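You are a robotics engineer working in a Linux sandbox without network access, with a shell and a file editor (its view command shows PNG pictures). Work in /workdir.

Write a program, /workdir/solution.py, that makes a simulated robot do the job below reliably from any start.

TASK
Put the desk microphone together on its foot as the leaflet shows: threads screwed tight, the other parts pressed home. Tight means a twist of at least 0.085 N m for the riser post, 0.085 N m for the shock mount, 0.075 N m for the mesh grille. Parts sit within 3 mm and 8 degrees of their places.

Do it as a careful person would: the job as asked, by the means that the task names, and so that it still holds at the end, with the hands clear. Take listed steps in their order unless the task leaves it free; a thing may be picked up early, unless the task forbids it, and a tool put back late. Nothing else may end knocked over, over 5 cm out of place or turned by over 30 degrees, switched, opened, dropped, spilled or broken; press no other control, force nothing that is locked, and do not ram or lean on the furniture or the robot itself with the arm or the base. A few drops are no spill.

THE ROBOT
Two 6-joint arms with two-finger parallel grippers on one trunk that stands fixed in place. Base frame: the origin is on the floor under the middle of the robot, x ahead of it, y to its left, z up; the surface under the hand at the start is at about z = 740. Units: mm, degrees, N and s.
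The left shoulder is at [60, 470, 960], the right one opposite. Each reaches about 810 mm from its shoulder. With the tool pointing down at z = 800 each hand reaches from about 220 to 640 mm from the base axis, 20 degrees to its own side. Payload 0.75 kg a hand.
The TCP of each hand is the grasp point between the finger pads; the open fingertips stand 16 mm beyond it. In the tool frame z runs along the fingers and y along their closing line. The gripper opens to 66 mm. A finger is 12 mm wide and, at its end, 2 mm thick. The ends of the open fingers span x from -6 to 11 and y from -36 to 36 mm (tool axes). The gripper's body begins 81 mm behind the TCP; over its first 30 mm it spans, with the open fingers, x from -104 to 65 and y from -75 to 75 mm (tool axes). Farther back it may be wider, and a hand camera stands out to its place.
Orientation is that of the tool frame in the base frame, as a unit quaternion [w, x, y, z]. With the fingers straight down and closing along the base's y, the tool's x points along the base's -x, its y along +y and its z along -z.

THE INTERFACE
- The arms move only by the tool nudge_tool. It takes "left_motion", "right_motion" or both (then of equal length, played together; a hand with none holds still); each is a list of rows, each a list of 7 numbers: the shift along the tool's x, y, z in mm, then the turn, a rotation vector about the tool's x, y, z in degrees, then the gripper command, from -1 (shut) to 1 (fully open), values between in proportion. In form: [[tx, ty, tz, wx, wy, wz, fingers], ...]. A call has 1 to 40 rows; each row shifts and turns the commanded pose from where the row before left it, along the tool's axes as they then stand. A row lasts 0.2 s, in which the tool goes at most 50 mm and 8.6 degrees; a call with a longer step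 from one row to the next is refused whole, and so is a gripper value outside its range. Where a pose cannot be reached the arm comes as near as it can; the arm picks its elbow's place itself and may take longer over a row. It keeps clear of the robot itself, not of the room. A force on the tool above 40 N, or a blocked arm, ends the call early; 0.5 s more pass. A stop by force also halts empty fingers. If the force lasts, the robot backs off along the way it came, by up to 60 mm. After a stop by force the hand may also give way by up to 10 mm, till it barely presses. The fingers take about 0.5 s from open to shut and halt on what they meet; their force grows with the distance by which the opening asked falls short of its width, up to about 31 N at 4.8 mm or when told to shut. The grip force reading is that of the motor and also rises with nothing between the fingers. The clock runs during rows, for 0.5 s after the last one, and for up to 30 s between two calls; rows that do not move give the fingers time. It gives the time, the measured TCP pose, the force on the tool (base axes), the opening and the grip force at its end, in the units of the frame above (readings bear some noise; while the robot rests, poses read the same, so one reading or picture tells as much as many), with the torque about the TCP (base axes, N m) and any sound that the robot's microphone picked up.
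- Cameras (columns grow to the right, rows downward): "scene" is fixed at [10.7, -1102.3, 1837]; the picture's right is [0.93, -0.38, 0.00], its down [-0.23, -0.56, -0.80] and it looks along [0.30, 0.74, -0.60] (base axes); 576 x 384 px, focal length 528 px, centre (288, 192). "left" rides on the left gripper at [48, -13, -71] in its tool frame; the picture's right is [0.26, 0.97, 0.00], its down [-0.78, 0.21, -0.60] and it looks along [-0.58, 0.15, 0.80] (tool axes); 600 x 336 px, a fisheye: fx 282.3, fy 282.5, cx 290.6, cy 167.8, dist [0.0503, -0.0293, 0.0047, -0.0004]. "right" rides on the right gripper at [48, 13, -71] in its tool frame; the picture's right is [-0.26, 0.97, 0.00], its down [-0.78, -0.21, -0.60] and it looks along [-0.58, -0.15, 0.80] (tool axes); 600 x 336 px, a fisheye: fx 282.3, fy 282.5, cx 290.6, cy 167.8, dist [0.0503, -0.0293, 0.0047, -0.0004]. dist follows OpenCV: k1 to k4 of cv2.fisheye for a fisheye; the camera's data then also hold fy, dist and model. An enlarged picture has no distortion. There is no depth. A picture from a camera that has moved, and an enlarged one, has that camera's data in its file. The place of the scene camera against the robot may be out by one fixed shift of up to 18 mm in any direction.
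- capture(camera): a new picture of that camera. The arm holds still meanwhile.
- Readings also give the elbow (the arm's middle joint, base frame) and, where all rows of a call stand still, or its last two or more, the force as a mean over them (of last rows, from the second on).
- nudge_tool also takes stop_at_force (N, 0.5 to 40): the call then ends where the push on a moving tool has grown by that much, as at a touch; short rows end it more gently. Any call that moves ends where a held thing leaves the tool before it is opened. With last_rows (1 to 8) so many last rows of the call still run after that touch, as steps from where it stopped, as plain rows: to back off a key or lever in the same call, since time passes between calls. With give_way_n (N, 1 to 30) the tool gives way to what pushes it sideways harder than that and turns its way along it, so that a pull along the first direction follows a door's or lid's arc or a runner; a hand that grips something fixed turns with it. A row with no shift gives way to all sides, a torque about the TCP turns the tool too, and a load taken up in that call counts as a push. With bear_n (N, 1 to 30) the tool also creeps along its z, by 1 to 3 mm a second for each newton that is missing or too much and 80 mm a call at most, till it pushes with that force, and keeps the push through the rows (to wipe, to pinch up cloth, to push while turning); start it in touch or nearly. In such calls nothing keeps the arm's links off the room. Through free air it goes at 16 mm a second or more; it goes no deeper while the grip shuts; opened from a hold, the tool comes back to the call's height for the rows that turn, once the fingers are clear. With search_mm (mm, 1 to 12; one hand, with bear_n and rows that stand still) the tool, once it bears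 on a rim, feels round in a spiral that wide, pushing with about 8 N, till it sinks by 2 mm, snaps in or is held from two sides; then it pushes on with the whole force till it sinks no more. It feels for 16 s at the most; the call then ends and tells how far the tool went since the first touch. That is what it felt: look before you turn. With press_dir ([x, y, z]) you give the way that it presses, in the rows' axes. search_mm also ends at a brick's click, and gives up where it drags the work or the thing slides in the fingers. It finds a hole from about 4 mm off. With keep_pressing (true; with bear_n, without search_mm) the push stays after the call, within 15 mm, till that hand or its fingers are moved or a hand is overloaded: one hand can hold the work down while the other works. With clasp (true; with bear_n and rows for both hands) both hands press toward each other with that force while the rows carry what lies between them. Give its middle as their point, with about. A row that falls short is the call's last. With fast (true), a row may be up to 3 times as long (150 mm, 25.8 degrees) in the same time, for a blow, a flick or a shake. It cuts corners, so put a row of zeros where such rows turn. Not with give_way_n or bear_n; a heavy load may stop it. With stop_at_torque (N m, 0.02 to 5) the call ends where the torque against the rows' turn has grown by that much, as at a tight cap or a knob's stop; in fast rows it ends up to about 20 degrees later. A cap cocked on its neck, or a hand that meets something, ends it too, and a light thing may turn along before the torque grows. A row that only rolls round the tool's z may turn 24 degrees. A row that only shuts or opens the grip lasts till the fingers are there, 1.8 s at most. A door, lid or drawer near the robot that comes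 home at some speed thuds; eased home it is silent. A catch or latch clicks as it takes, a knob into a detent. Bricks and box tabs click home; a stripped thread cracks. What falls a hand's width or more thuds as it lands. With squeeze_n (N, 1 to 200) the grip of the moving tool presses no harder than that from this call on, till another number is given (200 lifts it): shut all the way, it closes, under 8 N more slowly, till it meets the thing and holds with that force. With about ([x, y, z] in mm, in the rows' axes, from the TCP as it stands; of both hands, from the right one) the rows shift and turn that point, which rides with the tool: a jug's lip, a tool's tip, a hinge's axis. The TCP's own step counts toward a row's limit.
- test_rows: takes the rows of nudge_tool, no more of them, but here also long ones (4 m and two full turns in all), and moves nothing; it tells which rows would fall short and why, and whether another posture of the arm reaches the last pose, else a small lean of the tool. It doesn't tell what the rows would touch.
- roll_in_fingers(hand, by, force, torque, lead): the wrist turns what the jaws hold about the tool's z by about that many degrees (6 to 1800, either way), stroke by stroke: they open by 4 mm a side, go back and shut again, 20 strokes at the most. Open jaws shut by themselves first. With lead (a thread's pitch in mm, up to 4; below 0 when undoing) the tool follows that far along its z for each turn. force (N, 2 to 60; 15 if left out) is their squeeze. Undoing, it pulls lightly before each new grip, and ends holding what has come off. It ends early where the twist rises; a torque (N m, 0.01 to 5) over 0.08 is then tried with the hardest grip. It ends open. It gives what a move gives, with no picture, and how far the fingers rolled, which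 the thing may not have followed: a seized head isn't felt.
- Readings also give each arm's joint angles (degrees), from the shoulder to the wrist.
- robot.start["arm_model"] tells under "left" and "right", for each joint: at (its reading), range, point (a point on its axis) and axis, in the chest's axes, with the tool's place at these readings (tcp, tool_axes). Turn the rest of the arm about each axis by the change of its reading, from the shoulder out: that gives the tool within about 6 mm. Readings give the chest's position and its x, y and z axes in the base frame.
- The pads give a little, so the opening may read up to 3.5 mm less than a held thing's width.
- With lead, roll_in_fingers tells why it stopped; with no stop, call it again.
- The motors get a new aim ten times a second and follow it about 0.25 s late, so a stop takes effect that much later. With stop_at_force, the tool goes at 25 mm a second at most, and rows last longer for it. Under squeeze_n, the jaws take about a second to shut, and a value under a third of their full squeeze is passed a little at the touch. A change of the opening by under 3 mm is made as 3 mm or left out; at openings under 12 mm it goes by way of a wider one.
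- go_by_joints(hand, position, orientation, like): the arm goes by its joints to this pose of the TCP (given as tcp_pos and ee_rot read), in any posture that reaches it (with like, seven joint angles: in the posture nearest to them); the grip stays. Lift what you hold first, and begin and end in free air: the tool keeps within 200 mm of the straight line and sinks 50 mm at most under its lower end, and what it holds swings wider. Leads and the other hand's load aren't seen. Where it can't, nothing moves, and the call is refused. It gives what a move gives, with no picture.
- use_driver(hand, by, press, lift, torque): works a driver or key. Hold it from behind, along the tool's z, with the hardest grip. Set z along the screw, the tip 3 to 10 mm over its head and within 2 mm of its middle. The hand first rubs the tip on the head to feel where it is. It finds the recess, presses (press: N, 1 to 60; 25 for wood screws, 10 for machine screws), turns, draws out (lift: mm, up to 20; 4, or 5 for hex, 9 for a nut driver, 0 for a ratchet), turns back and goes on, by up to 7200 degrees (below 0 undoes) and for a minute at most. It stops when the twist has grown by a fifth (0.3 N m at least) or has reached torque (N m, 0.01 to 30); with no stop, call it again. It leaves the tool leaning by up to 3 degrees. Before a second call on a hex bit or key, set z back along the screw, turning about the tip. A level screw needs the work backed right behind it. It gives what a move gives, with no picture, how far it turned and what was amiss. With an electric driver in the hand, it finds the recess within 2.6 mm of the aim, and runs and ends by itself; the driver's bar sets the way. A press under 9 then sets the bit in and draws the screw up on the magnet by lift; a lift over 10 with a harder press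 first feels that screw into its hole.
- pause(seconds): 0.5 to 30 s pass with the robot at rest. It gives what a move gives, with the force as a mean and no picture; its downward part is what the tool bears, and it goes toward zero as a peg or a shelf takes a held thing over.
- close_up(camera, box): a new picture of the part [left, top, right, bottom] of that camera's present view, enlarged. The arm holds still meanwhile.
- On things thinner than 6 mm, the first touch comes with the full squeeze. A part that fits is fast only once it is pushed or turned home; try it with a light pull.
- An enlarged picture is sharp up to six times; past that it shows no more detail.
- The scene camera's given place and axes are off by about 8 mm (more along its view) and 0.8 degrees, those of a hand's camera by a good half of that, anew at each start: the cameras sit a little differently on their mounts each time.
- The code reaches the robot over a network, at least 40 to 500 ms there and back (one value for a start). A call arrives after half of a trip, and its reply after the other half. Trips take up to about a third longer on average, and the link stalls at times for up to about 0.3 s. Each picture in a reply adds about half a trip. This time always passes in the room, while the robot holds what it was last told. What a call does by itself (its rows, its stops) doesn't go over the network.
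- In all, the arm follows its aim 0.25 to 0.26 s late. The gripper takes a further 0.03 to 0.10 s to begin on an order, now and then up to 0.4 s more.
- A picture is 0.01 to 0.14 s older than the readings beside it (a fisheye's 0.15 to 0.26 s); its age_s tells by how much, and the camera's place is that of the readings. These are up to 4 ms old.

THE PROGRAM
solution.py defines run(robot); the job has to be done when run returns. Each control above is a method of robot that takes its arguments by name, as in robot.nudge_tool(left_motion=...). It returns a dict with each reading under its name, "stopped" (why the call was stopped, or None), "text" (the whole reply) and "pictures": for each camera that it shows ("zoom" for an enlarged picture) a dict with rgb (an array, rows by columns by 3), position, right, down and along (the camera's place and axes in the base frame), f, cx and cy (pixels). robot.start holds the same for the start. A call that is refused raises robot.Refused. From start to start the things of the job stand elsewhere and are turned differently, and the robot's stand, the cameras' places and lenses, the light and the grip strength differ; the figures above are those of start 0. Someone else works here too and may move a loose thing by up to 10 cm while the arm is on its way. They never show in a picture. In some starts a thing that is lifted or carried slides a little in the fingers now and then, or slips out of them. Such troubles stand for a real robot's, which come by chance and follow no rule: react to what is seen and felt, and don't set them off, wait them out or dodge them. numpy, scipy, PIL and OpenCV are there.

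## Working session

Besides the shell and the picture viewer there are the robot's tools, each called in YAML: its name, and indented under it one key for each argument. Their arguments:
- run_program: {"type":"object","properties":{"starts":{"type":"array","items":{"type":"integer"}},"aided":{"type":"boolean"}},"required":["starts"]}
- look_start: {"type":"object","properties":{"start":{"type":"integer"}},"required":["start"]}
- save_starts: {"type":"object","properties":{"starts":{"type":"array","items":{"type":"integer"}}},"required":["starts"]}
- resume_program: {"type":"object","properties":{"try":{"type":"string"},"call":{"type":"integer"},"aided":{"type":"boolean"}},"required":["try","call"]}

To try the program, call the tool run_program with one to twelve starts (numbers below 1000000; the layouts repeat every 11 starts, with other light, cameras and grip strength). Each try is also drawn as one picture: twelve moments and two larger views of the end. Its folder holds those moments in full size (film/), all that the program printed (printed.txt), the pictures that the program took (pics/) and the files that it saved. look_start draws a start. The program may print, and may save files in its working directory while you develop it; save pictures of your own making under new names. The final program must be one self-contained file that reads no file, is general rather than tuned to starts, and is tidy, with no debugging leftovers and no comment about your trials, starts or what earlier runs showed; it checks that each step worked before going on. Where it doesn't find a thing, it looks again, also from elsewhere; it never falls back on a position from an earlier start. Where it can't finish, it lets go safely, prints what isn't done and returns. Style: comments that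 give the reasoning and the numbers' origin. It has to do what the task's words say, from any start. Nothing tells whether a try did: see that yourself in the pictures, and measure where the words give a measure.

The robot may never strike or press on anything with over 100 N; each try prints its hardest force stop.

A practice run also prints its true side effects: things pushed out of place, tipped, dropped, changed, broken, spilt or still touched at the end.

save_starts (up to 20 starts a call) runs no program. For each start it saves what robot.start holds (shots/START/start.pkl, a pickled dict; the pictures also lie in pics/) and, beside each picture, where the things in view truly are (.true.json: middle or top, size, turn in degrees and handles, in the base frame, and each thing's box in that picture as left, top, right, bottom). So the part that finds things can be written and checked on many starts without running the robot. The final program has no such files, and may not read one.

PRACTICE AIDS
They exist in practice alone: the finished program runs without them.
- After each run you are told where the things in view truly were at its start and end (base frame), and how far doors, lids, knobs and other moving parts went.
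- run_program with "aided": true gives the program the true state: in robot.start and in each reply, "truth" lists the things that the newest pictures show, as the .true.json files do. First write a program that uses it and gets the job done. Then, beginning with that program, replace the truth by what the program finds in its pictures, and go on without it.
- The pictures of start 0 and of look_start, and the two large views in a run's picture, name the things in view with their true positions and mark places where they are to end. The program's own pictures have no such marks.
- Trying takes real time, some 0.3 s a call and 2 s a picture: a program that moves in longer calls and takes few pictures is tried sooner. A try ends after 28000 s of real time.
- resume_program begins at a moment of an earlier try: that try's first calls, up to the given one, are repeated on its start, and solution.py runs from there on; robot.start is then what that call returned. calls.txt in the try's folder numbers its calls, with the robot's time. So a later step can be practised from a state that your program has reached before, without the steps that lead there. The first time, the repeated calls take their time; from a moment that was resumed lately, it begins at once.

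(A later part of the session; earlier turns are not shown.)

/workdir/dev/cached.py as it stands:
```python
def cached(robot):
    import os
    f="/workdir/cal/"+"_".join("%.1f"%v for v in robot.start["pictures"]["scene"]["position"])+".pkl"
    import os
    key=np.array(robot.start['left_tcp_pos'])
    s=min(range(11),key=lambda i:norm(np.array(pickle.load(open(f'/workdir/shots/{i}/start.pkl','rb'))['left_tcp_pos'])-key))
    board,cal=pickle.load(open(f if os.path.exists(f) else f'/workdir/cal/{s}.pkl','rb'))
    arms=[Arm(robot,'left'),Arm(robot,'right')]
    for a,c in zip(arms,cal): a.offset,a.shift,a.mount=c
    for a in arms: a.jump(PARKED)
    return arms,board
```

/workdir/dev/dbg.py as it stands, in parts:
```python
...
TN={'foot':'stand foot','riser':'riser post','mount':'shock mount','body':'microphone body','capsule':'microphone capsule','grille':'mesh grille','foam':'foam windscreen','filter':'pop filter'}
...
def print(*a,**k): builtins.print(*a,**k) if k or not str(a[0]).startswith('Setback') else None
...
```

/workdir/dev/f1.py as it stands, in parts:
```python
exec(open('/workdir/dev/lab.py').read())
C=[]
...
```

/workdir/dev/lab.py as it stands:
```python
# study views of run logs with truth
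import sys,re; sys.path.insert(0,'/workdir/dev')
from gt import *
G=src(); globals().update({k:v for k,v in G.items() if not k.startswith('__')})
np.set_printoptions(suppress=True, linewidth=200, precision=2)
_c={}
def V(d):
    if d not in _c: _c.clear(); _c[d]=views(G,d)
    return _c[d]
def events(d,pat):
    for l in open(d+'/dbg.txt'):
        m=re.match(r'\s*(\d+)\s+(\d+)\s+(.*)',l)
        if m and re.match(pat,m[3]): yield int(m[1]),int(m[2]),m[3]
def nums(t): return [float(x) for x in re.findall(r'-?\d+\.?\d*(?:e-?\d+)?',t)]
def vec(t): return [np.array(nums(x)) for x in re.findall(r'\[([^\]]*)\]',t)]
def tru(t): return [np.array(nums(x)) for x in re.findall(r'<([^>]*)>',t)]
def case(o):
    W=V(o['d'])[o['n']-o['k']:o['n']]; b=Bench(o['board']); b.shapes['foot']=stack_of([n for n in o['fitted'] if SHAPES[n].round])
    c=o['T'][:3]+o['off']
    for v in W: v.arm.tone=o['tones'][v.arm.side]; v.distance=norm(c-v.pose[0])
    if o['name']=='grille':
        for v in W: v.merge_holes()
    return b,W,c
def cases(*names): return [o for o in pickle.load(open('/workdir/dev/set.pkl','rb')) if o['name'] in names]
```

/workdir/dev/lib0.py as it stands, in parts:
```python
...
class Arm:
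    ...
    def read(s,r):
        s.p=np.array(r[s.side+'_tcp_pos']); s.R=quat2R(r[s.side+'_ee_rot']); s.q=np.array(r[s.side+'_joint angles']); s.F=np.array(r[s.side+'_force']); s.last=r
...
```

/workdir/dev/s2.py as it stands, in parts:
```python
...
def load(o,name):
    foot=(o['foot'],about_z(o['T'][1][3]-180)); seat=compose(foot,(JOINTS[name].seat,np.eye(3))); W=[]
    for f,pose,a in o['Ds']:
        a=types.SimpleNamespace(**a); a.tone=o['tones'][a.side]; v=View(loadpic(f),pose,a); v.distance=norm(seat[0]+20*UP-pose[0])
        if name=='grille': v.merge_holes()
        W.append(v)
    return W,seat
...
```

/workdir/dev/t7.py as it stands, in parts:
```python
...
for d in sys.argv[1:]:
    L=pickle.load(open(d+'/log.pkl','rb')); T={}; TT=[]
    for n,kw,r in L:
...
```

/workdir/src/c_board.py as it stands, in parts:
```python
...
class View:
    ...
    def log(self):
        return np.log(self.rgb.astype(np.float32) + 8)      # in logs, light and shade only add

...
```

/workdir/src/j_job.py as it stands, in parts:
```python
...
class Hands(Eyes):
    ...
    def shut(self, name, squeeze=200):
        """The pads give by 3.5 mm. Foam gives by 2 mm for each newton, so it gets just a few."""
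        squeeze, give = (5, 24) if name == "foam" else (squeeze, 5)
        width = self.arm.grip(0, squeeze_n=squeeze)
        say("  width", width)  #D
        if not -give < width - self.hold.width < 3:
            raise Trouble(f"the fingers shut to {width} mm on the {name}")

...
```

run_program:
  starts: [44,45,46,47,48,49,50,51,52,53,54,55]
  aided: true

```text
start 44: the program ran to its end; ended at 1744 s after 714 calls; force stops 1, the hardest at 41 N; side effects: none; picture: runs/027_start44/film.png
truly, at the start (base frame, mm): stand foot middle [525.0, 70.0, 764.0], turned -90.0 degrees; riser post middle [427.0, -121.0, 755.0], turned -179.0 degrees; shock mount middle [455.0, 341.0, 761.0], turned 71.0 degrees; microphone body middle [642.0, 237.0, 767.0], turned -129.0 degrees; microphone capsule middle [456.0, 190.0, 763.0], turned -116.0 degrees; mesh grille middle [477.0, -60.0, 768.0], turned -115.0 degrees; foam windscreen middle [473.0, -178.0, 778.0], turned 180.0 degrees; pop filter middle [643.0, -48.0, 765.0], turned 0.0 degrees; beige project board middle [565.0, 70.0, 750.0], turned -90.0 degrees
truly, at the end (base frame, mm): stand foot middle [302.0, 5.0, 756.0], turned 26.0 degrees; riser post middle [302.0, 5.0, 784.0], turned -93.0 degrees; shock mount middle [302.0, 5.0, 817.0], turned 38.0 degrees; microphone body middle [302.0, 5.0, 849.0], turned -116.0 degrees; microphone capsule middle [302.0, 5.0, 891.0], turned -126.0 degrees; mesh grille middle [302.0, 5.0, 903.0], turned -20.0 degrees; foam windscreen middle [302.0, 5.0, 919.0], turned 158.0 degrees; pop filter middle [325.0, -41.0, 853.0], turned -154.0 degrees
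The microphone is put together.

start 45: the program ran to its end; ended at 1767 s after 769 calls; force stops 0; side effects: none; picture: runs/027_start45/film.png
truly, at the start (base frame, mm): stand foot middle [479.0, 67.0, 764.0], turned 167.0 degrees; riser post middle [643.0, 329.0, 755.0], turned 89.0 degrees; shock mount middle [445.0, 281.0, 767.0], turned 41.0 degrees; microphone body middle [635.0, 201.0, 767.0], turned -167.0 degrees; microphone capsule middle [564.0, -105.0, 763.0], turned -13.0 degrees; mesh grille middle [367.0, -90.0, 760.0], turned 87.0 degrees; foam windscreen middle [535.0, -195.0, 775.0], turned -104.0 degrees; pop filter middle [643.0, -48.0, 765.0], turned 0.0 degrees; beige project board middle [565.0, 70.0, 750.0], turned -90.0 degrees
truly, at the end (base frame, mm): stand foot middle [290.0, 13.0, 756.0], turned 25.0 degrees; riser post middle [290.0, 13.0, 784.0], turned -129.0 degrees; shock mount middle [290.0, 13.0, 817.0], turned 7.0 degrees; microphone body middle [290.0, 13.0, 849.0], turned 3.0 degrees; microphone capsule middle [290.0, 13.0, 890.0], turned 70.0 degrees; mesh grille middle [290.0, 13.0, 903.0], turned -119.0 degrees; foam windscreen middle [290.0, 13.0, 919.0], turned -133.0 degrees; pop filter middle [312.0, -34.0, 853.0], turned -156.0 degrees
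The microphone is put together.

start 46: the program ran to its end; ended at 1322 s after 588 calls; force stops 0; side effects: none; picture: runs/027_start46/film.png
truly, at the start (base frame, mm): stand foot middle [459.0, 90.0, 764.0], turned -1.0 degrees; riser post middle [455.0, -24.0, 758.0], turned 121.0 degrees; shock mount middle [533.0, 266.0, 767.0], turned 129.0 degrees; microphone body middle [667.0, 90.0, 767.0], turned -180.0 degrees; microphone capsule middle [567.0, 67.0, 763.0], turned 174.0 degrees; mesh grille middle [507.0, -168.0, 768.0], turned -68.0 degrees; foam windscreen middle [423.0, -138.0, 775.0], turned -111.0 degrees; pop filter middle [643.0, -48.0, 765.0], turned 0.0 degrees; beige project board middle [565.0, 70.0, 750.0], turned -90.0 degrees
truly, at the end (base frame, mm): stand foot middle [297.0, 5.0, 756.0], turned 21.0 degrees; riser post middle [297.0, 5.0, 784.0], turned -105.0 degrees; shock mount middle [297.0, 5.0, 817.0], turned 5.0 degrees; microphone body middle [744.0, 91.0, 759.0], turned 173.0 degrees; microphone capsule middle [567.0, 67.0, 763.0], turned 174.0 degrees; mesh grille middle [507.0, -168.0, 768.0], turned -68.0 degrees; foam windscreen middle [423.0, -139.0, 775.0], turned -111.0 degrees; pop filter middle [643.0, -48.0, 765.0], turned 0.0 degrees
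Not done: body, capsule, grille, foam, filter.

start 47: the program ran to its end; ended at 1729 s after 715 calls; force stops 0; side effects: none; picture: runs/027_start47/film.png
truly, at the start (base frame, mm): stand foot middle [426.0, 118.0, 764.0], turned -172.0 degrees; riser post middle [512.0, 345.0, 758.0], turned -1.0 degrees; shock mount middle [397.0, 320.0, 767.0], turned 151.0 degrees; microphone body middle [619.0, 302.0, 767.0], turned 151.0 degrees; microphone capsule middle [503.0, 244.0, 763.0], turned 85.0 degrees; mesh grille middle [334.0, 19.0, 760.0], turned -156.0 degrees; foam windscreen middle [505.0, -43.0, 778.0], turned 19.0 degrees; pop filter middle [591.0, 7.0, 765.0], turned -1.0 degrees; beige project board middle [515.0, 126.0, 750.0], turned -91.0 degrees
truly, at the end (base frame, mm): stand foot middle [301.0, 19.0, 756.0], turned 17.0 degrees; riser post middle [301.0, 19.0, 784.0], turned 149.0 degrees; shock mount middle [301.0, 19.0, 817.0], turned 97.0 degrees; microphone body middle [301.0, 19.0, 849.0], turned -106.0 degrees; microphone capsule middle [301.0, 19.0, 891.0], turned 54.0 degrees; mesh grille middle [301.0, 19.0, 903.0], turned 102.0 degrees; foam windscreen middle [301.0, 19.0, 919.0], turned 72.0 degrees; pop filter middle [316.0, -30.0, 853.0], turned -163.0 degrees
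The microphone is put together.

start 48: the program ran to its end; ended at 1026 s after 445 calls; force stops 0; side effects: none; picture: runs/027_start48/film.png
truly, at the start (base frame, mm): stand foot middle [477.0, -87.0, 764.0], turned 75.0 degrees; riser post middle [534.0, 84.0, 758.0], turned -94.0 degrees; shock mount middle [450.0, 187.0, 767.0], turned 104.0 degrees; microphone body middle [676.0, 110.0, 767.0], turned -146.0 degrees; microphone capsule middle [546.0, 248.0, 753.0], turned -30.0 degrees; mesh grille middle [374.0, -345.0, 760.0], turned -47.0 degrees; foam windscreen middle [539.0, -245.0, 778.0], turned -79.0 degrees; pop filter middle [643.0, -148.0, 765.0], turned 0.0 degrees; beige project board middle [565.0, -30.0, 750.0], turned -90.0 degrees
truly, at the end (base frame, mm): stand foot middle [303.0, 5.0, 756.0], turned 24.0 degrees; riser post middle [303.0, 5.0, 784.0], turned 122.0 degrees; shock mount middle [303.0, 5.0, 817.0], turned -3.0 degrees; microphone body middle [713.0, 114.0, 759.0], turned 12.0 degrees; microphone capsule middle [546.0, 248.0, 753.0], turned -30.0 degrees; mesh grille middle [374.0, -345.0, 760.0], turned -47.0 degrees; foam windscreen middle [539.0, -245.0, 778.0], turned -79.0 degrees; pop filter middle [643.0, -148.0, 765.0], turned 0.0 degrees; teal t-shirt middle [580.0, 720.0, 742.0], its own corners (two of the hem, then the upper outer ends) [[212.0, 969.0, 742.0], [213.0, 471.0, 742.0], [762.0, 358.0, 741.0], [761.0, 1082.0, 741.0]], the middle of its top edge [893.0, 720.0, 742.0], 100% lying open
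Not done: body, capsule, grille, foam, filter.

start 49: the program ran to its end; ended at 1630 s after 712 calls; force stops 0; side effects: none; picture: runs/027_start49/film.png
truly, at the start (base frame, mm): stand foot middle [429.0, 42.0, 763.0], turned 140.0 degrees; riser post middle [592.0, 307.0, 758.0], turned -104.0 degrees; shock mount middle [471.0, 256.0, 767.0], turned -42.0 degrees; microphone body middle [664.0, 230.0, 767.0], turned 110.0 degrees; microphone capsule middle [483.0, 177.0, 763.0], turned -126.0 degrees; mesh grille middle [549.0, -122.0, 768.0], turned 115.0 degrees; foam windscreen middle [421.0, -159.0, 775.0], turned 120.0 degrees; pop filter middle [643.0, -48.0, 765.0], turned 0.0 degrees; beige project board middle [565.0, 70.0, 750.0], turned -90.0 degrees
truly, at the end (base frame, mm): stand foot middle [295.0, 17.0, 756.0], turned 26.0 degrees; riser post middle [295.0, 17.0, 784.0], turned -150.0 degrees; shock mount middle [295.0, 17.0, 817.0], turned -87.0 degrees; microphone body middle [295.0, 17.0, 849.0], turned -132.0 degrees; microphone capsule middle [295.0, 17.0, 891.0], turned 171.0 degrees; mesh grille middle [295.0, 17.0, 903.0], turned 82.0 degrees; foam windscreen middle [295.0, 17.0, 919.0], turned -160.0 degrees; pop filter middle [317.0, -28.0, 853.0], turned -153.0 degrees
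The microphone is put together.

start 50: the program ran to its end; ended at 689 s after 266 calls; force stops 0; side effects: none; picture: runs/027_start50/film.png
truly, at the start (base frame, mm): stand foot middle [442.0, 11.0, 763.0], turned -5.0 degrees; riser post middle [520.0, -171.0, 758.0], turned 107.0 degrees; shock mount middle [482.0, 160.0, 767.0], turned 145.0 degrees; microphone body middle [644.0, 7.0, 767.0], turned -147.0 degrees; microphone capsule middle [577.0, -209.0, 763.0], turned -11.0 degrees; mesh grille middle [447.0, -274.0, 768.0], turned 120.0 degrees; foam windscreen middle [541.0, -337.0, 770.0], turned -153.0 degrees; pop filter middle [651.0, -176.0, 765.0], turned -1.0 degrees; beige project board middle [574.0, -57.0, 750.0], turned -91.0 degrees
truly, at the end (base frame, mm): stand foot middle [311.0, 4.0, 756.0], turned 37.0 degrees; riser post middle [325.0, -23.0, 763.0], turned 108.0 degrees; shock mount middle [482.0, 160.0, 767.0], turned 145.0 degrees; microphone body middle [594.0, -13.0, 767.0], turned -53.0 degrees; microphone capsule middle [577.0, -209.0, 763.0], turned -11.0 degrees; mesh grille middle [447.0, -274.0, 768.0], turned 120.0 degrees; foam windscreen middle [541.0, -337.0, 770.0], turned -153.0 degrees; pop filter middle [650.0, -176.0, 765.0], turned -1.0 degrees; teal t-shirt middle [580.0, 670.0, 742.0], its own corners (two of the hem, then the upper outer ends) [[213.0, 919.0, 742.0], [213.0, 421.0, 742.0], [762.0, 308.0, 741.0], [761.0, 1032.0, 741.0]], the middle of its top edge [893.0, 670.0, 742.0], 100% lying open
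Not done: riser, mount, body, capsule, grille, foam, filter.

start 51: the program ran to its end; ended at 1766 s after 703 calls; force stops 1, the hardest at 40 N; side effects: none; picture: runs/027_start51/film.png
truly, at the start (base frame, mm): stand foot middle [455.0, 66.0, 764.0], turned 87.0 degrees; riser post middle [348.0, 164.0, 750.0], turned -24.0 degrees; shock mount middle [448.0, 290.0, 767.0], turned -63.0 degrees; microphone body middle [675.0, 132.0, 767.0], turned -91.0 degrees; microphone capsule middle [576.0, 279.0, 763.0], turned -39.0 degrees; mesh grille middle [446.0, -146.0, 768.0], turned 31.0 degrees; foam windscreen middle [551.0, -77.0, 778.0], turned -153.0 degrees; pop filter middle [643.0, -48.0, 765.0], turned 0.0 degrees; beige project board middle [565.0, 70.0, 750.0], turned -90.0 degrees
truly, at the end (base frame, mm): stand foot middle [297.0, 8.0, 756.0], turned 33.0 degrees; riser post middle [297.0, 8.0, 784.0], turned 24.0 degrees; shock mount middle [297.0, 8.0, 817.0], turned -100.0 degrees; microphone body middle [297.0, 8.0, 849.0], turned 7.0 degrees; microphone capsule middle [297.0, 8.0, 890.0], turned -90.0 degrees; mesh grille middle [297.0, 8.0, 903.0], turned -54.0 degrees; foam windscreen middle [297.0, 8.0, 919.0], turned -84.0 degrees; pop filter middle [325.0, -35.0, 853.0], turned -146.0 degrees
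The microphone is put together.

start 52: the program ran to its end; ended at 1790 s after 804 calls; force stops 1, the hardest at 40 N; side effects: none; picture: runs/027_start52/film.png
truly, at the start (base frame, mm): stand foot middle [389.0, 137.0, 764.0], turned 81.0 degrees; riser post middle [305.0, 332.0, 750.0], turned -175.0 degrees; shock mount middle [526.0, 196.0, 767.0], turned -69.0 degrees; microphone body middle [535.0, 295.0, 767.0], turned -107.0 degrees; microphone capsule middle [394.0, 24.0, 763.0], turned 95.0 degrees; mesh grille middle [453.0, 0.0, 774.0], turned -90.0 degrees; foam windscreen middle [401.0, -147.0, 775.0], turned -141.0 degrees; pop filter middle [593.0, 2.0, 765.0], turned 0.0 degrees; beige project board middle [515.0, 120.0, 750.0], turned -90.0 degrees; microphone leaflet middle [783.0, 60.0, 873.0], turned -85.0 degrees
truly, at the end (base frame, mm): stand foot middle [302.0, 4.0, 756.0], turned 30.0 degrees; riser post middle [302.0, 4.0, 784.0], turned -61.0 degrees; shock mount middle [302.0, 4.0, 817.0], turned 178.0 degrees; microphone body middle [302.0, 4.0, 849.0], turned 13.0 degrees; microphone capsule middle [302.0, 4.0, 890.0], turned 77.0 degrees; mesh grille middle [302.0, 4.0, 903.0], turned -79.0 degrees; foam windscreen middle [302.0, 4.0, 919.0], turned 131.0 degrees; pop filter middle [327.0, -41.0, 853.0], turned -151.0 degrees
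The microphone is put together.

start 53: the program ran to its end; ended at 1480 s after 670 calls; force stops 1, the hardest at 40 N; side effects: none; picture: runs/027_start53/film.png
truly, at the start (base frame, mm): stand foot middle [493.0, -50.0, 764.0], turned 180.0 degrees; riser post middle [481.0, 56.0, 758.0], turned -172.0 degrees; shock mount middle [564.0, 189.0, 767.0], turned -93.0 degrees; microphone body middle [680.0, 183.0, 767.0], turned 101.0 degrees; microphone capsule middle [482.0, 233.0, 755.0], turned -156.0 degrees; mesh grille middle [490.0, -182.0, 768.0], turned 83.0 degrees; foam windscreen middle [491.0, -292.0, 776.0], turned 162.0 degrees; pop filter middle [643.0, -148.0, 765.0], turned 0.0 degrees; beige project board middle [565.0, -30.0, 750.0], turned -90.0 degrees
truly, at the end (base frame, mm): stand foot middle [303.0, -7.0, 756.0], turned 33.0 degrees; riser post middle [303.0, -7.0, 784.0], turned 115.0 degrees; shock mount middle [303.0, -7.0, 817.0], turned 97.0 degrees; microphone body middle [303.0, -7.0, 849.0], turned 48.0 degrees; microphone capsule middle [303.0, -7.0, 891.0], turned 142.0 degrees; mesh grille middle [303.0, -7.0, 903.0], turned -35.0 degrees; foam windscreen middle [302.0, -7.0, 918.0], turned -77.0 degrees; pop filter middle [331.0, -50.0, 853.0], turned -147.0 degrees
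The microphone is put together.

start 54: the program ran to its end; ended at 1770 s after 807 calls; force stops 0; side effects: none; picture: runs/027_start54/film.png
truly, at the start (base frame, mm): stand foot middle [529.0, -27.0, 764.0], turned -91.0 degrees; riser post middle [489.0, 131.0, 758.0], turned 111.0 degrees; shock mount middle [510.0, 216.0, 767.0], turned -111.0 degrees; microphone body middle [592.0, 183.0, 767.0], turned -78.0 degrees; microphone capsule middle [426.0, -140.0, 753.0], turned 90.0 degrees; mesh grille middle [522.0, -170.0, 768.0], turned -92.0 degrees; foam windscreen middle [487.0, -254.0, 778.0], turned -111.0 degrees; pop filter middle [645.0, -147.0, 765.0], turned -1.0 degrees; beige project board middle [569.0, -28.0, 750.0], turned -91.0 degrees
truly, at the end (base frame, mm): stand foot middle [304.0, 8.0, 756.0], turned 23.0 degrees; riser post middle [304.0, 8.0, 784.0], turned -146.0 degrees; shock mount middle [304.0, 8.0, 817.0], turned -171.0 degrees; microphone body middle [304.0, 8.0, 849.0], turned 5.0 degrees; microphone capsule middle [304.0, 8.0, 890.0], turned 140.0 degrees; foam windscreen middle [303.0, 9.0, 918.0], turned -74.0 degrees; pop filter middle [323.0, -39.0, 853.0], turned -157.0 degrees; teal t-shirt middle [580.0, 720.0, 742.0], its own corners (two of the hem, then the upper outer ends) [[213.0, 969.0, 742.0], [213.0, 471.0, 742.0], [763.0, 358.0, 741.0], [762.0, 1082.0, 741.0]], the middle of its top edge [893.0, 720.0, 742.0], 100% lying open
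The microphone is put together.

start 55: the program ran to its end; ended at 1828 s after 831 calls; force stops 1, the hardest at 40 N; side effects: none; picture: runs/027_start55/film.png
truly, at the start (base frame, mm): stand foot middle [525.0, 70.0, 764.0], turned -90.0 degrees; riser post middle [427.0, -121.0, 755.0], turned -179.0 degrees; shock mount middle [455.0, 341.0, 761.0], turned 71.0 degrees; microphone body middle [642.0, 237.0, 767.0], turned -129.0 degrees; microphone capsule middle [456.0, 190.0, 763.0], turned -116.0 degrees; mesh grille middle [477.0, -60.0, 768.0], turned -115.0 degrees; foam windscreen middle [473.0, -178.0, 778.0], turned 180.0 degrees; pop filter middle [643.0, -48.0, 765.0], turned 0.0 degrees; beige project board middle [565.0, 70.0, 750.0], turned -90.0 degrees
truly, at the end (base frame, mm): stand foot middle [293.0, 4.0, 756.0], turned 34.0 degrees; riser post middle [293.0, 4.0, 784.0], turned -66.0 degrees; shock mount middle [293.0, 4.0, 817.0], turned 94.0 degrees; microphone body middle [293.0, 4.0, 849.0], turned -111.0 degrees; microphone capsule middle [293.0, 4.0, 891.0], turned -133.0 degrees; mesh grille middle [293.0, 4.0, 903.0], turned -66.0 degrees; foam windscreen middle [292.0, 5.0, 918.0], turned -153.0 degrees; pop filter middle [321.0, -39.0, 853.0], turned -147.0 degrees
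The microphone is put together.
```

```bash
cd /workdir; cp solution.py dev/sol_027.py; grep -E "TROUBLE|Error" runs/027_*/dbg.txt | cut -c15-170
```

```text
45/dbg.txt: 719 155 TROUBLE the right arm was stopped: stopped in row 34 (right hand): the held thing left the tool; the commanded pose is now the measured 
46/dbg.txt:  94  33 TROUBLE the right arm was stopped: stopped in row 8 (right hand): the held thing left the tool; the commanded pose is now the measured o
46/dbg.txt: 354  79 TROUBLE the left arm was stopped: stopped in row 9 (left hand): the held thing left the tool; the commanded pose is now the measured one
46/dbg.txt: 396  98 TROUBLE the body is not to be found
46/dbg.txt: 438 117 TROUBLE the body is not to be found
46/dbg.txt: 504 148 TROUBLE the body is not to be found
46/dbg.txt: 545 167 TROUBLE the body is not to be found
46/dbg.txt: 586 186 TROUBLE the body is not to be found
48/dbg.txt: 108  36 TROUBLE the left arm was stopped: stopped in row 6 (left hand): the held thing left the tool; the commanded pose is now the measured one
48/dbg.txt: 346  81 TROUBLE the left arm was stopped: stopped in row 4 (left hand): the held thing left the tool; the commanded pose is now the measured one
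48/dbg.txt: 367  90 TROUBLE there is no way to take the body
48/dbg.txt: 376  94 TROUBLE there is no way to take the body
48/dbg.txt: 411 110 TROUBLE there is no way to take the body
48/dbg.txt: 430 119 TROUBLE there is no way to take the body
48/dbg.txt: 442 124 TROUBLE the left arm can't go straight to [690. 124. 776.]
50/dbg.txt: 158  45 TROUBLE the riser is not where it was
50/dbg.txt: 169  49 TROUBLE the riser is not to be seen on the microphone
50/dbg.txt: 201  64 TROUBLE the riser is not where it was
50/dbg.txt: 247  82 TROUBLE there is no way to take the riser
50/dbg.txt: 256  86 TROUBLE there is no way to take the riser
50/dbg.txt: 263  89 TROUBLE there is no way to take the riser
51/dbg.txt: 593 129 TROUBLE the foam is not to be seen on the microphone
52/dbg.txt: 570 131 TROUBLE the foam is not to be seen on the microphone
52/dbg.txt: 580 135 TROUBLE the foam is not to be seen on the microphone
54/dbg.txt: 108  36 TROUBLE the left arm was stopped: stopped in row 8 (left hand): the held thing left the tool; the commanded pose is now the measured one
54/dbg.txt: 127  41 TROUBLE the left arm was stopped: stopped in row 9 (left hand): the held thing left the tool; the commanded pose is now the measured one
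54/dbg.txt: 152  47 TROUBLE the riser can't be brought to its place as it is held
55/dbg.txt: 105  36 TROUBLE the riser is not where it was
55/dbg.txt: 769 173 TROUBLE the filter doesn't go on
```

```bash
cd /workdir && sed -n '/STATE begin_body/,$p' runs/027_start46/dbg.txt | cut -c1-190 | head -40; echo; sed -n '/STATE begin_body/,$p' runs/027_start48/dbg.txt | cut -c1-190 | head -30
```

```text
 344  76 STATE begin_body 344
 348  78 study body 1.01 0.72 [667.77 125.84 766.07] [ 0.01 -1.    0.  ] 180 <667 90 767 y-180 t90>
 348  78 take body left [ 31.91  66.93  40.49   1.43  34.05 -64.62] 4.9 [ 0.  0. 35.]
 350  79   confirm body 0.72 [ 0.04 -0.46 -0.71] [ 0.01 -1.    0.01]
 352  79   at [-0.15  1.3  -0.89] [-18.5  13.3   3.9]
 353  79   width 36.9
 354  79 TROUBLE the left arm was stopped: stopped in row 9 (left hand): the held thing left the tool; the commanded pose is now the measured one
 361  81 study foot 1.15 0.64 [298.52   2.47 741.58] [0.01 0.   1.  ] -71 <297 5 756 y21 t0>
 361  81 STATE begin_body 361
 365  83 study body 0.27 0.13 [676.34  95.15 818.02] [-0.44  0.13 -0.89] -109 <744 91 759 y173 t90>
 396  98 TROUBLE the body is not to be found
 403 100 study foot 1.12 0.65 [299.05   2.44 741.09] [0. 0. 1.] -68 <297 5 756 y21 t0>
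 403 100 STATE begin_body 403
 407 102 study body 0.24 0.1 [647.23  96.33 820.57] [ 0.2   0.05 -0.98] -76 <744 91 759 y173 t90>
 438 117 TROUBLE the body is not to be found
 464 129 found foam 1.04 [ 426.03 -138.56  771.01] [-0.21  0.02  0.98] <423 -139 775 y-111 t12>
 464 129 found filter 1.09 [647.43 -76.36 762.96] [ 0.01 -1.   -0.01] <643 -48 765 y0 t90>
 464 129 found body 0.32 [ 486.17 -186.95  786.72] [-0.18 -0.53  0.83] <744 91 759 y173 t90>
 464 129 found capsule 0.93 [568.17  66.56 766.67] [-0.    0.03  1.  ] <567 67 763 y174 t0>
 464 129 found grille 0.71 [ 523.46 -166.77  767.8 ] [-0.09  0.96  0.26] <507 -168 768 y-68 t90>
 468 131 study foot 1.14 0.65 [298.61   2.28 741.5 ] [0. 0. 1.] -69 <297 5 756 y21 t0>
 468 131 STATE begin_body 468
 473 133 study body 0.37 0.27 [ 442.36 -210.04  756.2 ] [0.81 0.52 0.28] -140 <744 91 759 y173 t90>
 504 148 TROUBLE the body is not to be found
 509 150 study foot 1.15 0.63 [298.37   2.44 741.53] [0.01 0.01 1.  ] -70 <297 5 756 y21 t0>
 509 150 STATE begin_body 509
 514 152 study body 0.34 0.27 [ 431.63 -205.39  763.44] [0.91 0.42 0.04] -146 <744 91 759 y173 t90>
 545 167 TROUBLE the body is not to be found
 550 169 study foot 1.12 0.65 [298.51   1.97 741.43] [0.   0.01 1.  ] -69 <297 5 756 y21 t0>
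 550 169 STATE begin_body 550
 555 171 study body 0.35 0.24 [ 438.37 -206.96  759.32] [0.86 0.47 0.21] 146 <744 91 759 y173 t90>
 586 186 TROUBLE the body is not to be found
 588 186 END robot 1322 s, real 2390 s, cpu 185 s

 334  78 STATE begin_body 334
 338  80 study body 1.08 0.61 [649.67 140.54 767.19] [ 0.56 -0.83 -0.01] -144 <676 110 767 y-146 t90>
 338  80 take body left [ 25.11  67.54  45.75  46.7   28.53 -66.63] 1.8 [ 0.  0. 45.]
 340  81   confirm body 0.62 [ 0.55 -1.22 -0.21] [ 0.56 -0.83 -0.  ]
 343  81   at [-0.29  0.54 -0.45] [-15.1   6.6   5.7]
 344  81   width 36.9
 346  81 TROUBLE the left arm was stopped: stopped in row 4 (left hand): the held thing left the tool; the commanded pose is now the measured one
 353  83 study foot 1.12 0.65 [297.04   5.42 740.09] [0. 0. 1.] -66 <303 5 756 y24 t0>
 353  83 STATE begin_body 353
 357  85 study body 0.27 0.12 [650.28 110.23 774.47] [ 0.98 -0.1  -0.2 ] -22 <713 114 759 y12 t90>
 363  88   searched body 160 0.67 [704.52 115.21 760.08] <713 114 759 y12 t90>
 367  90 study body 0.7 0.7 [697.89 150.45 759.55] [ 0.23 -0.97 -0.01] -1 <713 114 759 y12 t90>
 367  90 TROUBLE there is no way to take the body
 372  92 study foot 1.23 0.63 [297.07   5.56 739.75] [0. 0. 1.] -66 <303 5 756 y24 t0>
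 372  92 STATE begin_body 372
 376  94 study body 0.76 0.69 [698.79 150.08 758.82] [ 0.23 -0.97 -0.01] -164 <713 114 759 y12 t90>
 376  94 TROUBLE there is no way to take the body
 402 106 found foam 1.12 [ 533.49 -242.95  775.96] [-0.03 -0.01  1.  ] <539 -245 778 y-79 t0>
 402 106 found filter 1.02 [ 639.97 -173.7   761.95] [ 0.02 -1.   -0.02] <643 -148 765 y0 t90>
 402 106 found body 0.65 [693.05 118.85 768.37] [ 0.09 -0.99  0.04] <713 114 759 y12 t90>
 402 106 found capsule 0.9 [540.67 253.   752.87] [ 0.46  0.88 -0.11] <546 248 753 y-30 t91>
 402 106 found grille 0.86 [ 367.97 -345.53  760.58] [ 0.74  0.67 -0.  ] <374 -345 760 y-47 t90>
 407 108 study foot 1.09 0.65 [297.19   5.43 740.37] [-0.  0.  1.] -66 <303 5 756 y24 t0>
 407 108 STATE begin_body 407
 411 110 study body 0.77 0.71 [698.41 150.15 758.88] [ 0.23 -0.97 -0.01] -161 <713 114 759 y12 t90>
 411 110 TROUBLE there is no way to take the body
 416 112 study foot 1.17 0.65 [296.99   5.05 740.27] [-0.  0.  1.] -66 <303 5 756 y24 t0>
 416 112 STATE begin_body 416
 420 114 study body 0.55 0.22 [688.38 161.09 771.47] [ 0.15 -0.97 -0.18] -130 <713 114 759 y12 t90>
 426 117   searched body 160 0.69 [704.11 115.97 761.25] <713 114 759 y12 t90>
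```

```bash
cd /workdir && cat > dev/slips.py <<'EOF'
exec(open('/workdir/dev/lab.py').read())
for d in sorted(sum((glob.glob(f'runs/{r}_*') for r in sys.argv[1:]),[])):
    E=list(events(d,'take|TROUBLE.*left the tool')); L=None; k=0
    for j,(c,n,t) in enumerate(E):
        if t.startswith('take'): k+=t.split()[1]!='foot'; continue
        tk=[e for e in E[:j] if e[2].startswith('take')][-1]; name,side=tk[2].split()[1:3]
        if name=='foam' and '025' in d: continue
        L=L or pickle.load(open(d+'/log.pkl','rb'))
        g=max(i for i in range(tk[0],c+1) if L[i][1].get('squeeze_n') and L[i][1][side+'_motion'][0][6]==-1) if any(L[i][1].get('squeeze_n') for i in range(tk[0],c+1)) else tk[0]
        r=L[c][2]; w,x,y,z=r[side+'_ee_rot']; R=Rotation.from_quat([x,y,z,w]).as_matrix()
        T=lambda i0,i1:[np.array(t['centre']) for e in L[i0:i1] for t in e[2].get('truth') or [] if t['name']==TN[name]]
        a=T(0,g+1)[-1]; b=(T(c+1,c+60) or [a*np.nan])[-1 if 0 else 0]
        bs=T(c+1,c+14)
        print(d[-11:],'take#%d'%k,name,'dt %.1f'%(r['time_s']-L[g][2]['time_s']),'calls',c-g,'moved',np.subtract(r[side+'_tcp_pos'],L[g][2][side+'_tcp_pos']).round(),'toolz',R[:,2].round(1),'w',r[side+'_gripper_width'],'from',a,'by',(bs[-1]-a) if bs else None,r.get('heard'))
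EOF
python3 dev/slips.py 023 024 025 026 027
```

```text
023_start14 take#3 riser dt 2.7 calls 1 moved [ 0.  1. 35.] toolz [-0.2  0.4 -0.9] w 0.0 from [353. 182. 750.] by [-28. -19.   0.] None
023_start21 take#2 riser dt 7.0 calls 2 moved [  8. -15.  36.] toolz [-0.1 -0.2 -1. ] w 0.0 from [339. 215. 750.] by [-1. -2.  0.] None
023_start21 take#8 body dt 3.3 calls 1 moved [-5.  0. 37.] toolz [-0.4 -0.1 -0.9] w 0.0 from [449. 322. 759.] by [-24.  17.   0.] None
025_start24 take#11 grille dt 5.3 calls 2 moved [ 13.   6. 112.] toolz [ 0.5  0.3 -0.8] w 0.0 from [ 507. -168.  768.] by [83. 34.  5.] thud
025_start31 take#3 mount dt 73.9 calls 34 moved [-168.   74.   25.] toolz [-0.1  0.1 -1. ] w 0.0 from [512. 106. 767.] by [-131.   32.   58.] None
026_start37 take#1 riser dt 2.5 calls 1 moved [-1.  1. 28.] toolz [ 0.5 -0.  -0.9] w 0.0 from [534.  83. 758.] by [0. 1. 0.] None
026_start41 take#6 body dt 6.2 calls 2 moved [-7.  0. 60.] toolz [-0.6  0.1 -0.8] w 0.0 from [342. 173. 759.] by [-69. -62.   0.] None
027_start45 take#12 filter dt 10.6 calls 2 moved [-156. -206.  109.] toolz [-0.1 -0.6 -0.8] w 0.0 from [643. -48. 765.] by [-181. -189.  -16.] None
027_start46 take#1 riser dt 2.7 calls 1 moved [ 0. -2. 33.] toolz [ 0.1  0.  -1. ] w 0.0 from [456. -25. 758.] by [-5.  2.  0.] None
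027_start46 take#6 body dt 2.7 calls 1 moved [-1. -0. 34.] toolz [ 0.5 -0.3 -0.8] w 0.0 from [668.  90. 767.] by [76.  1. -8.] None
027_start48 take#1 riser dt 5.0 calls 2 moved [ 16.   3. 126.] toolz [ 0.5 -0.1 -0.8] w 0.0 from [534.  85. 758.] by [  5. -45.   0.] None
027_start48 take#5 body dt 4.5 calls 2 moved [-24.   4.  28.] toolz [ 0.4 -0.6 -0.7] w 0.0 from [675. 109. 767.] by [38.  5. -8.] None
027_start54 take#1 riser dt 2.5 calls 1 moved [ 1.  2. 33.] toolz [ 0.5  0.1 -0.9] w 0.0 from [490. 131. 758.] by [2. 0. 0.] None
027_start54 take#2 riser dt 2.6 calls 1 moved [ 2.  2. 37.] toolz [ 0.5  0.2 -0.8] w 0.0 from [493. 130. 758.] by [0. 0. 0.] None
```

```bash
cd /workdir && sed -n '/STATE begin_riser/,$p' runs/027_start50/dbg.txt | cut -c1-200 | head -75
```

```text
  95  33 STATE begin_riser 95
 100  35 study riser 0.73 0.46 [ 541.86 -160.04  757.54] [-0.96 -0.3   0.01] 48 <520 -171 758 y107 t90>
 100  35 take riser right [  37.38   40.04   94.22  -26.26   21.6  -137.41] 2.3 [ 0.  0. 27.]
 102  36   confirm riser 0.32 [ 0.2  -0.22 -0.61] [-0.96 -0.3   0.  ]
 106  36   at [-0.25  0.53 -0.5 ] [-7.9 -6.3  3.9]
 107  36   width 19.0
 110  37   in hand riser [0.71, 0.44, 0.27, 0.6, 0.39, 0.6, 0.63, 0.71] [ 1.47  1.   11.96] [-0.89 -0.01 -0.46] was [ 1.58  0.   10.26] [-0.89 -0.   -0.46] 18.7
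 114  37 put riser [  19.45   44.83  107.9    68.13   70.83 -151.79] [ 0.79 -0.29 -0.05] [-8.6 -3.   7.8]
 120  39 study riser 0.89 0.49 [ 335.44 -178.19  739.87] [0. 0. 1.] 85 <338 -179 766 y-53 t0>
 120  39 take riser right [ 46.88  30.05 106.96  -0.01  43.04   1.77] 0.0 [ 0.  0. 27.]
 122  40   confirm riser 0.37 [-0.01  0.28 -0.84] [-0.  0.  1.]
 126  40   at [0.9  0.17 0.01] [1.8 2.5 4. ]
 127  40   width 19.0
 130  41   in hand riser [0.27, 0.13, 0.18, 0.33, 0.22, 0.24, 0.17, 0.54] [-4.63  0.35 15.56] [ 0.44  0.02 -0.9 ] was [1.89 0.   2.99] [-0.  0. -1.] 18.7
 135  43   confirm foot 0.51 [0.19 0.8  0.22] [ 0.   -0.01  1.  ]
 145  43   hover 18.0 [ 0.4  -0.04  1.73] [54.63 60.3  41.21 20.94 93.06 53.01]
 150  43   hover 14 [-0.52 -0.06  0.47] [54.2  60.53 41.48 21.74 92.61 52.58]
 150  43 STATE hover_riser 150
 151  43   down [ 2.2  -0.79  2.6 ] F [-3.  -4.   1.7] Tz -0.03 w 18.7 <309 6 789 y-99 t26> <315 5 756 y35 t0>
 152  44   in hand riser [0.5, 0.26, 0.45, 0.45, 0.26, 0.44, 0.44, 0.5] [-5.41  0.55 17.52] [ 0.45  0.03 -0.89] was [-4.63  0.35 15.56] [ 0.44  0.02 -0.9 ] 18.7
 152  44   sunk? [ 2.21 -0.43  0.81] F [-3.  -4.   1.7] Tz -0.03 w 18.7 <309 6 789 y-99 t26> <315 5 756 y35 t0>
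 158  45   confirm riser 0.16 [ 0.62 -0.65  0.08] [-0. -0.  1.]
 158  45 TROUBLE the riser is not where it was
 165  47 study foot 0.92 0.53 [317.17  12.33 739.17] [0.   0.01 1.  ] -54 <322 11 756 y35 t0>
 165  47 STATE begin_riser 165
 169  49 check riser 0.16 [-0.65 -1.04  5.29] 0.8 foot [317.46  12.08 739.68] <346 -14 763 y123 t90> <322 11 756 y35 t0> 0.3
 169  49 TROUBLE the riser is not to be seen on the microphone
 174  51 study foot 1.17 0.64 [316.81  11.61 739.46] [ 0.01 -0.01  1.  ] -54 <322 11 756 y35 t0>
 178  53 study riser 0.18 0.09 [380.    30.46 745.93] [0.95 0.25 0.17] 154 <346 -14 763 y123 t90>
 190  59   searched riser 75 0.66 [285.47  41.73 761.44] <346 -14 763 y123 t90>
 194  61 study riser 0.79 0.17 [260.95  48.36 760.16] [ 0.84 -0.5   0.22] -135 <346 -14 763 y123 t90>
 194  61   searched riser 75 0.6 [326.03  10.5  761.82] <346 -14 763 y123 t90>
 198  63 study riser 0.72 0.35 [321.02  11.78 755.92] [0.22 0.5  0.84] -82 <346 -14 763 y123 t90>
 199  63 take riser right [62.37 59.9  45.03 -1.63 78.3  -0.98] 0.4 [ 0.  0. 27.]
 201  64   confirm riser 0.07 [0.94 1.6  0.02] [0.22 0.5  0.84]
 201  64 TROUBLE the riser is not where it was
 227  76 found foot 0.99 [316.98  11.67 751.52] [ 0.   -0.08  1.  ] <322 11 756 y35 t0>
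 227  76 found foam 1.0 [ 539.06 -332.88  766.72] [-0.05  0.01  1.  ] <541 -337 770 y-153 t0>
 227  76 found filter 1.04 [ 649.12 -201.3   762.98] [ 0.01 -1.   -0.03] <650 -176 765 y-1 t90>
 227  76 found mount 1.18 [475.61 162.51 771.67] [0.05 0.   1.  ] <482 160 767 y145 t0>
 227  76 found body 0.96 [638.64  12.39 766.15] [-0.56  0.83  0.03] <643 7 767 y-147 t90>
 227  76 found capsule 1.1 [ 574.16 -205.38  767.29] [-0.04  0.01  1.  ] <577 -209 763 y-11 t0>
 227  76 found grille 0.84 [ 442.49 -271.84  768.49] [0.87 0.5  0.01] <447 -274 768 y120 t90>
 227  76 found riser 0.44 [707.63  20.65 770.65] [ 0.56 -0.17 -0.81] <346 -14 763 y123 t90>
 231  78 study foot 1.02 0.58 [317.06  12.28 740.  ] [ 0.   -0.01  1.  ] -54 <322 11 756 y35 t0>
 231  78 take foot left [60.2  61.99 43.43 -0.   75.16  6.13] 0.2 [0, 50, 24]
 233  79   confirm foot 0.64 [-0.14 -0.18 -0.41] [ 0.01 -0.02  1.  ]
 236  79   at [-1.71 -0.64 -1.06] [ 1.7 -4.8  3.7]
 237  79   width 20.4
 238  79   slid 4 [-6.39 -5.01  0.9 ] [ 0.73 -0.17  0.17  0.19 -0.47  1.07] [-5.1 22.7  1.7] 20.6
 245  81 study foot 1.04 0.63 [306.23   6.08 739.85] [-0.   -0.01  1.  ] -52 <311 4 756 y37 t0>
 245  81 STATE begin_riser 245
 247  82 study riser 0.68 0.49 [711.42  22.64 762.86] [-0.64  0.49  0.59] -118 <325 -23 763 y108 t90>
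 247  82 TROUBLE there is no way to take the riser
 252  84 study foot 1.15 0.63 [305.86   5.98 739.73] [ 0.   -0.02  1.  ] -52 <311 4 756 y37 t0>
 252  84 STATE begin_riser 252
 256  86 study riser 0.66 0.29 [722.92  12.8  751.33] [-0.42  0.05  0.91] -93 <325 -23 763 y108 t90>
 256  86 TROUBLE there is no way to take the riser
 261  88 study foot 1.07 0.72 [305.87   5.53 739.29] [ 0. -0.  1.] -53 <311 4 756 y37 t0>
 261  88 STATE begin_riser 261
 263  89 study riser 0.69 0.29 [712.63  22.69 763.89] [-0.67  0.32  0.67] -95 <325 -23 763 y108 t90>
 263  89 TROUBLE there is no way to take the riser
 266  89 END robot 688 s, real 1430 s, cpu 138 s
```

```bash
cd /workdir && for s in 44 45 47 49 51 52 53 54 55; do echo "== $s"; sed -n '/STATE hover_foam/,/STATE begin_filter/p' runs/027_start$s/dbg.txt | grep -E "down|eased|lower|stopped|check|TROUBLE|STATE h" | sed -E 's/ +/ /g; s/Tz [-0-9.]+ //; s/<[0-9]+ -?[0-9]+ 756 y-?[0-9]+ t0>//; s/foot \[[^]]*\]//' | cut -c1-150 | head -16; done; python3 - <<'EOF'
import pickle,glob
for d in sorted(glob.glob('/workdir/runs/027_*')):
    L=pickle.load(open(d+'/log.pkl','rb'))
    for i,(n,k,r) in enumerate(L):
        if r.get('stopped') and 'force' in r['stopped']: print(d[-2:],i,r['stopped'][:110])
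EOF
```

```text
== 44
 604 133 STATE hover_foam 604
 605 133 down [-0.09 -0.32 35.64] F [ 6.8 14.7 4.6] w 38.5 <302 4 953 y151 t0> 
 606 133 eased [ 0.07 0.3 35.46] F [0.97 1.84 0.55] w 48.6 <296 -5 939 y151 t21> 
 607 133 lower [ 0.35 0.4 23.69] F [-1.5 -1.8 2.8] w 48.9 <297 -5 938 y152 t21> 
 608 133 eased [ 0.67 -0.94 21.57] F [ 0.07 -0.29 2.94] w 52.8 <298 -5 938 y152 t20> 
 609 133 lower [0.78 0.91 7.71] F [1.5 2. 4.9] w 52.8 <298 -4 937 y153 t18> 
 615 135 check foam 0.7 [ 0.1 -0.18 19.92] 17.5  <299 -3 937 y153 t18>  1.07
 636 138 check foam 0.71 [-0.29 1.03 0.24] 4.6  <302 3 918 y158 t5>  1.05
 648 141 check foam 0.7 [-0.09 -0.07 0.58] 0.1  <302 4 919 y158 t0>  1.06
== 45
 672 145 STATE hover_foam 672
 673 145 down [ 0.8 -0.35 25.7 ] F [ 3.9 12.4 7.1] w 41.2 <291 13 951 y-136 t1> 
 674 145 eased [ 1.68 -1.01 25.29] F [-0.05 0.12 1.43] w 49.2 <295 16 946 y-135 t10> 
 675 145 lower [-0.05 0.25 22.69] F [ 7.5 16.5 2.5] w 49.2 <293 18 944 y-134 t11> 
 676 145 eased [-0.83 0.42 20.18] F [ 7.73 17.59 2.05] w 52.1 <293 19 937 y-135 t14> 
 677 145 lower [-0.07 0.75 8.03] F [ 6.6 14.1 2.2] w 52.1 <293 19 936 y-134 t13> 
 683 147 check foam 0.56 [-0.2 0.02 17.92] 13.7  <293 18 936 y-134 t13>  1.03
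 702 150 check foam 0.67 [-0.61 0.38 2.1 ] 0.4  <290 12 919 y-133 t0>  1.08
== 47
 626 133 STATE hover_foam 626
 627 133 down [ 1.14 0.7 34.96] F [ 6.9 13.8 3. ] w 38.8 <303 18 953 y75 t4> 
 628 133 eased [ 1.04 0.59 35.05] F [0.8 1.88 0.95] w 49.0 <300 14 945 y74 t8> 
 629 133 lower [ 1.26 0.06 18.75] F [ 6.2 12.4 9.4] w 47.7 <302 14 943 y74 t8> 
 630 133 eased [ 1.88 -0.72 18.49] F [1.28 2.63 2.48] w 52.4 <303 14 940 y73 t10> 
 631 133 lower [1.08 0.55 5.48] F [ 7.9 18.1 2.5] w 52.4 <301 16 931 y74 t5> 
 637 135 check foam 0.6 [-0.01 0.12 0.78] 0.3  <301 19 920 y72 t0>  1.09
 650 138 check foam 0.57 [-0.09 -0.15 -0.19] 0.4  <301 19 919 y72 t0>  1.09
== 49
 626 136 STATE hover_foam 626
 627 136 down [ 0.35 -0.02 34.69] F [ 7. 17.6 5.1] w 40.8 <295 16 953 y-167 t1> 
 628 136 eased [ 0.36 -0.32 34.98] F [ 1.05 3.65 -0.11] w 49.1 <295 15 949 y-166 t4> 
 629 136 lower [-0.63 -0.43 22.2 ] F [2.3 7.4 5. ] w 49.3 <294 15 944 y-165 t5> 
 630 136 eased [-0.37 -2.22 22.15] F [-4.6 -8.66 -1.06] w 52.4 <295 14 940 y-164 t7> 
 631 136 lower [ 0.48 -0.23 8.31] F [0.8 2.2 4.1] w 52.4 <296 17 927 y-163 t3> 
 637 138 check foam 0.63 [0.03 0.06 0.55] 0.1  <294 17 920 y-160 t0>  1.07
 650 141 check foam 0.56 [-0.05 -0.32 -1.47] 0.1  <295 17 919 y-160 t0>  1.07
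== 51
 582 127 STATE hover_foam 582
 583 127 down [ 1.25 2.38 33.44] F [ 7.6 15.9 4.5] w 41.2 <298 8 952 y-96 t0> 
 584 127 eased [ 0.61 1.74 32.78] F [ 5.76 13.01 1.89] w 49.2 <302 16 944 y-93 t17> 
 585 127 lower [ 2.3 1.98 28.69] F [ 4.8 11.4 1.4] w 49.4 <303 16 944 y-92 t19> 
 586 127 eased [ 2.41 1.55 28.49] F [ 6.47 13.8 3.21] w 52.0 <305 17 940 y-92 t22> 
 587 127 lower [ 1.44 2.66 10.41] F [0.2 4.3 8.1] w 52.4 <303 19 938 y-92 t24> 
 593 129 check foam 0.31 [ 1.24 -0.53 16.6 ] 18.0  <302 18 939 y-93 t22>  0.59
 593 129 TROUBLE the foam is not to be seen on the microphone
 603 133 check foam 0.49 [ 0.19 -0.88 18.9 ] 15.1  <302 18 939 y-93 t22>  0.74
 622 136 check foam 0.43 [ 0.48 -1.03 7.9 ] 2.2  <297 11 928 y-87 t9>  0.8
 638 139 check foam 0.62 [ 0.51 -0.23 0.8 ] 0.2  <297 7 919 y-84 t0>  1.06
== 52
 559 129 STATE hover_foam 559
 560 129 down [-0.06 0.81 36.49] F [4.8 7.5 1.1] w 39.4 <302 5 953 y-165 t1> 
 561 129 eased [-0.82 0.74 34.42] F [5.2 9.92 1.62] w 49.4 <311 21 937 y-174 t35> 
 562 129 lower [-0.81 1.32 21.21] F [-3. -7.5 0.3] w 49.4 <310 22 938 y-175 t36> 
 563 129 eased [-1.14 1.04 19.6 ] F [0.08 0.56 2.07] w 52.8 <310 23 937 y-175 t38> 
 564 129 lower [-0.94 0.97 6.1 ] F [-0.9 -3.4 2.8] w 52.3 <314 24 937 y-177 t41> 
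 570 131 check foam 0.19 [ 3.88 -1.72 15.03] 25.8  <242 186 766 y162 t90>  0.07
 570 131 TROUBLE the foam is not to be seen on the microphone
 580 135 check foam 0.18 [ 0.73 -0.74 32.45] 0.3  <242 186 766 y162 t90>  0.0
 580 135 TROUBLE the foam is not to be seen on the microphone
 694 171 STATE hover_foam 694
 695 171 down [ 0.01 1.16 34.45] F [ 8.5 -14.8 4.1] w 39.8 <301 5 952 y132 t0> 
 696 171 eased [ 0.19 1.39 34.64] F [ 5.71 -10.09 1.67] w 49.2 <301 7 946 y130 t4> 
 697 171 lower [ 0.1 0.86 25.15] F [-2.4 6.4 1.3] w 49.2 <300 8 943 y130 t9> 
 698 171 eased [-0.39 1.13 22.17] F [-3.3 6.37 0.21] w 52.3 <299 9 934 y129 t13> 
 699 171 lower [0.12 0.37 7.66] F [ 2.5 -2.3 4. ] w 52.3 <300 7 929 y132 t10> 
== 53
 551 119 STATE hover_foam 551
 552 119 down [ 1.2 -0.14 32.81] F [ 7.9 15.3 3.9] w 41.4 <304 -7 953 y-58 t2> 
 553 119 eased [ 1.13 -0.1 33.53] F [ 5.56 10.87 1.94] w 49.2 <307 -1 945 y-57 t14> 
 554 119 lower [ 0.9 0.97 19.18] F [-3.2 -4.4 0.4] w 49.0 <306 -2 945 y-59 t13> 
 555 119 eased [ 2.35 0.13 18.83] F [0.63 1.39 2.59] w 52.3 <309 -2 940 y-60 t18> 
 556 119 lower [ 0.49 -0.23 3.64] F [0.6 5. 4.9] w 52.4 <306 0 937 y-59 t18> 
 562 121 check foam 0.57 [ 0.23 -0.14 18.81] 16.8  <306 -1 937 y-59 t17>  0.99
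 582 124 check foam 0.55 [ 0.09 -0.53 7.38] 4.8  <305 -6 925 y-64 t8>  0.93
 601 127 check foam 0.48 [-0.09 -0.95 1.03] 3.9  <304 -7 918 y-63 t5>  0.9
== 54
 687 159 STATE hover_foam 687
 688 159 down [-0.17 0.59 34.45] F [ 8.6 15.9 6.4] w 41.2 <303 9 952 y-82 t1> 
 689 159 eased [-0.19 0.16 35.36] F [-3.21 -6.56 -1.58] w 49.0 <304 9 947 y-82 t2> 
 690 159 lower [ 0.4 1.02 24.65] F [3.6 3.8 6.2] w 49.0 <304 10 944 y-81 t3> 
 691 159 eased [ 0.5 0.92 24.65] F [-1.96 -3.23 -1.03] w 52.8 <304 7 920 y-75 t0> 
 692 159 lower [-0.43 0.18 2.87] F [1.4 4.2 4.3] w 52.9 <303 8 918 y-74 t0>  heard: snap
 698 161 check foam 0.51 [-0.38 0.35 -0.25] 0.5  <303 8 918 y-74 t0>  0.96
 719 164 check foam 0.62 [-0.48 0.44 -0.25] 0.4  <303 8 918 y-74 t0>  1.08
 738 167 check foam 0.59 [-0.58 0.57 -0.53] 0.5  <303 8 918 y-74 t0>  1.06
== 55
 613 138 STATE hover_foam 613
 614 138 down [ 1.56 1.33 33.48] F [3. 5.7 9.1] w 39.9 <293 4 952 y-164 t2> 
 615 138 eased [ 1.41 0.88 29.54] F [-0.44 -1.35 1.88] w 49.1 <300 16 941 y-167 t28> 
 616 138 lower [ 1.41 0.75 27.51] F [ 7.7 14. 3. ] w 49.1 <300 16 940 y-166 t28> 
 617 138 eased [ 1.51 0.84 27.82] F [-3.01 -5.97 -2.15] w 52.0 <300 16 939 y-166 t28> 
 618 138 lower [1.4 0.05 6.21] F [ -4.3 -11.7 1.1] w 52.6 <302 16 938 y-166 t30> 
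 624 140 check foam 0.45 [-0.52 -0.64 19.05] 28.6  <302 15 938 y-165 t29>  0.64
 645 143 check foam 0.74 [-0.48 -0.6 15.75] 16.0  <296 9 933 y-157 t16>  1.06
 669 146 check foam 0.74 [ 0.06 -1.03 0.02] 4.1  <292 4 918 y-156 t5>  1.11
44 630 stopped in row 8 (left hand): the force on the tool passed its limit at 41 N (the readings are from after the 
51 616 stopped in row 8 (left hand): the force on the tool passed its limit at 40 N (the readings are from after the 
52 722 stopped in row 3 (left hand): the force on the tool passed its limit at 40 N (the readings are from after the 
53 576 stopped in row 7 (right hand): the force on the tool passed its limit at 40 N (the readings are from after the
55 639 stopped in row 6 (left hand): the force on the tool passed its limit at 40 N (the readings are from after the 
```

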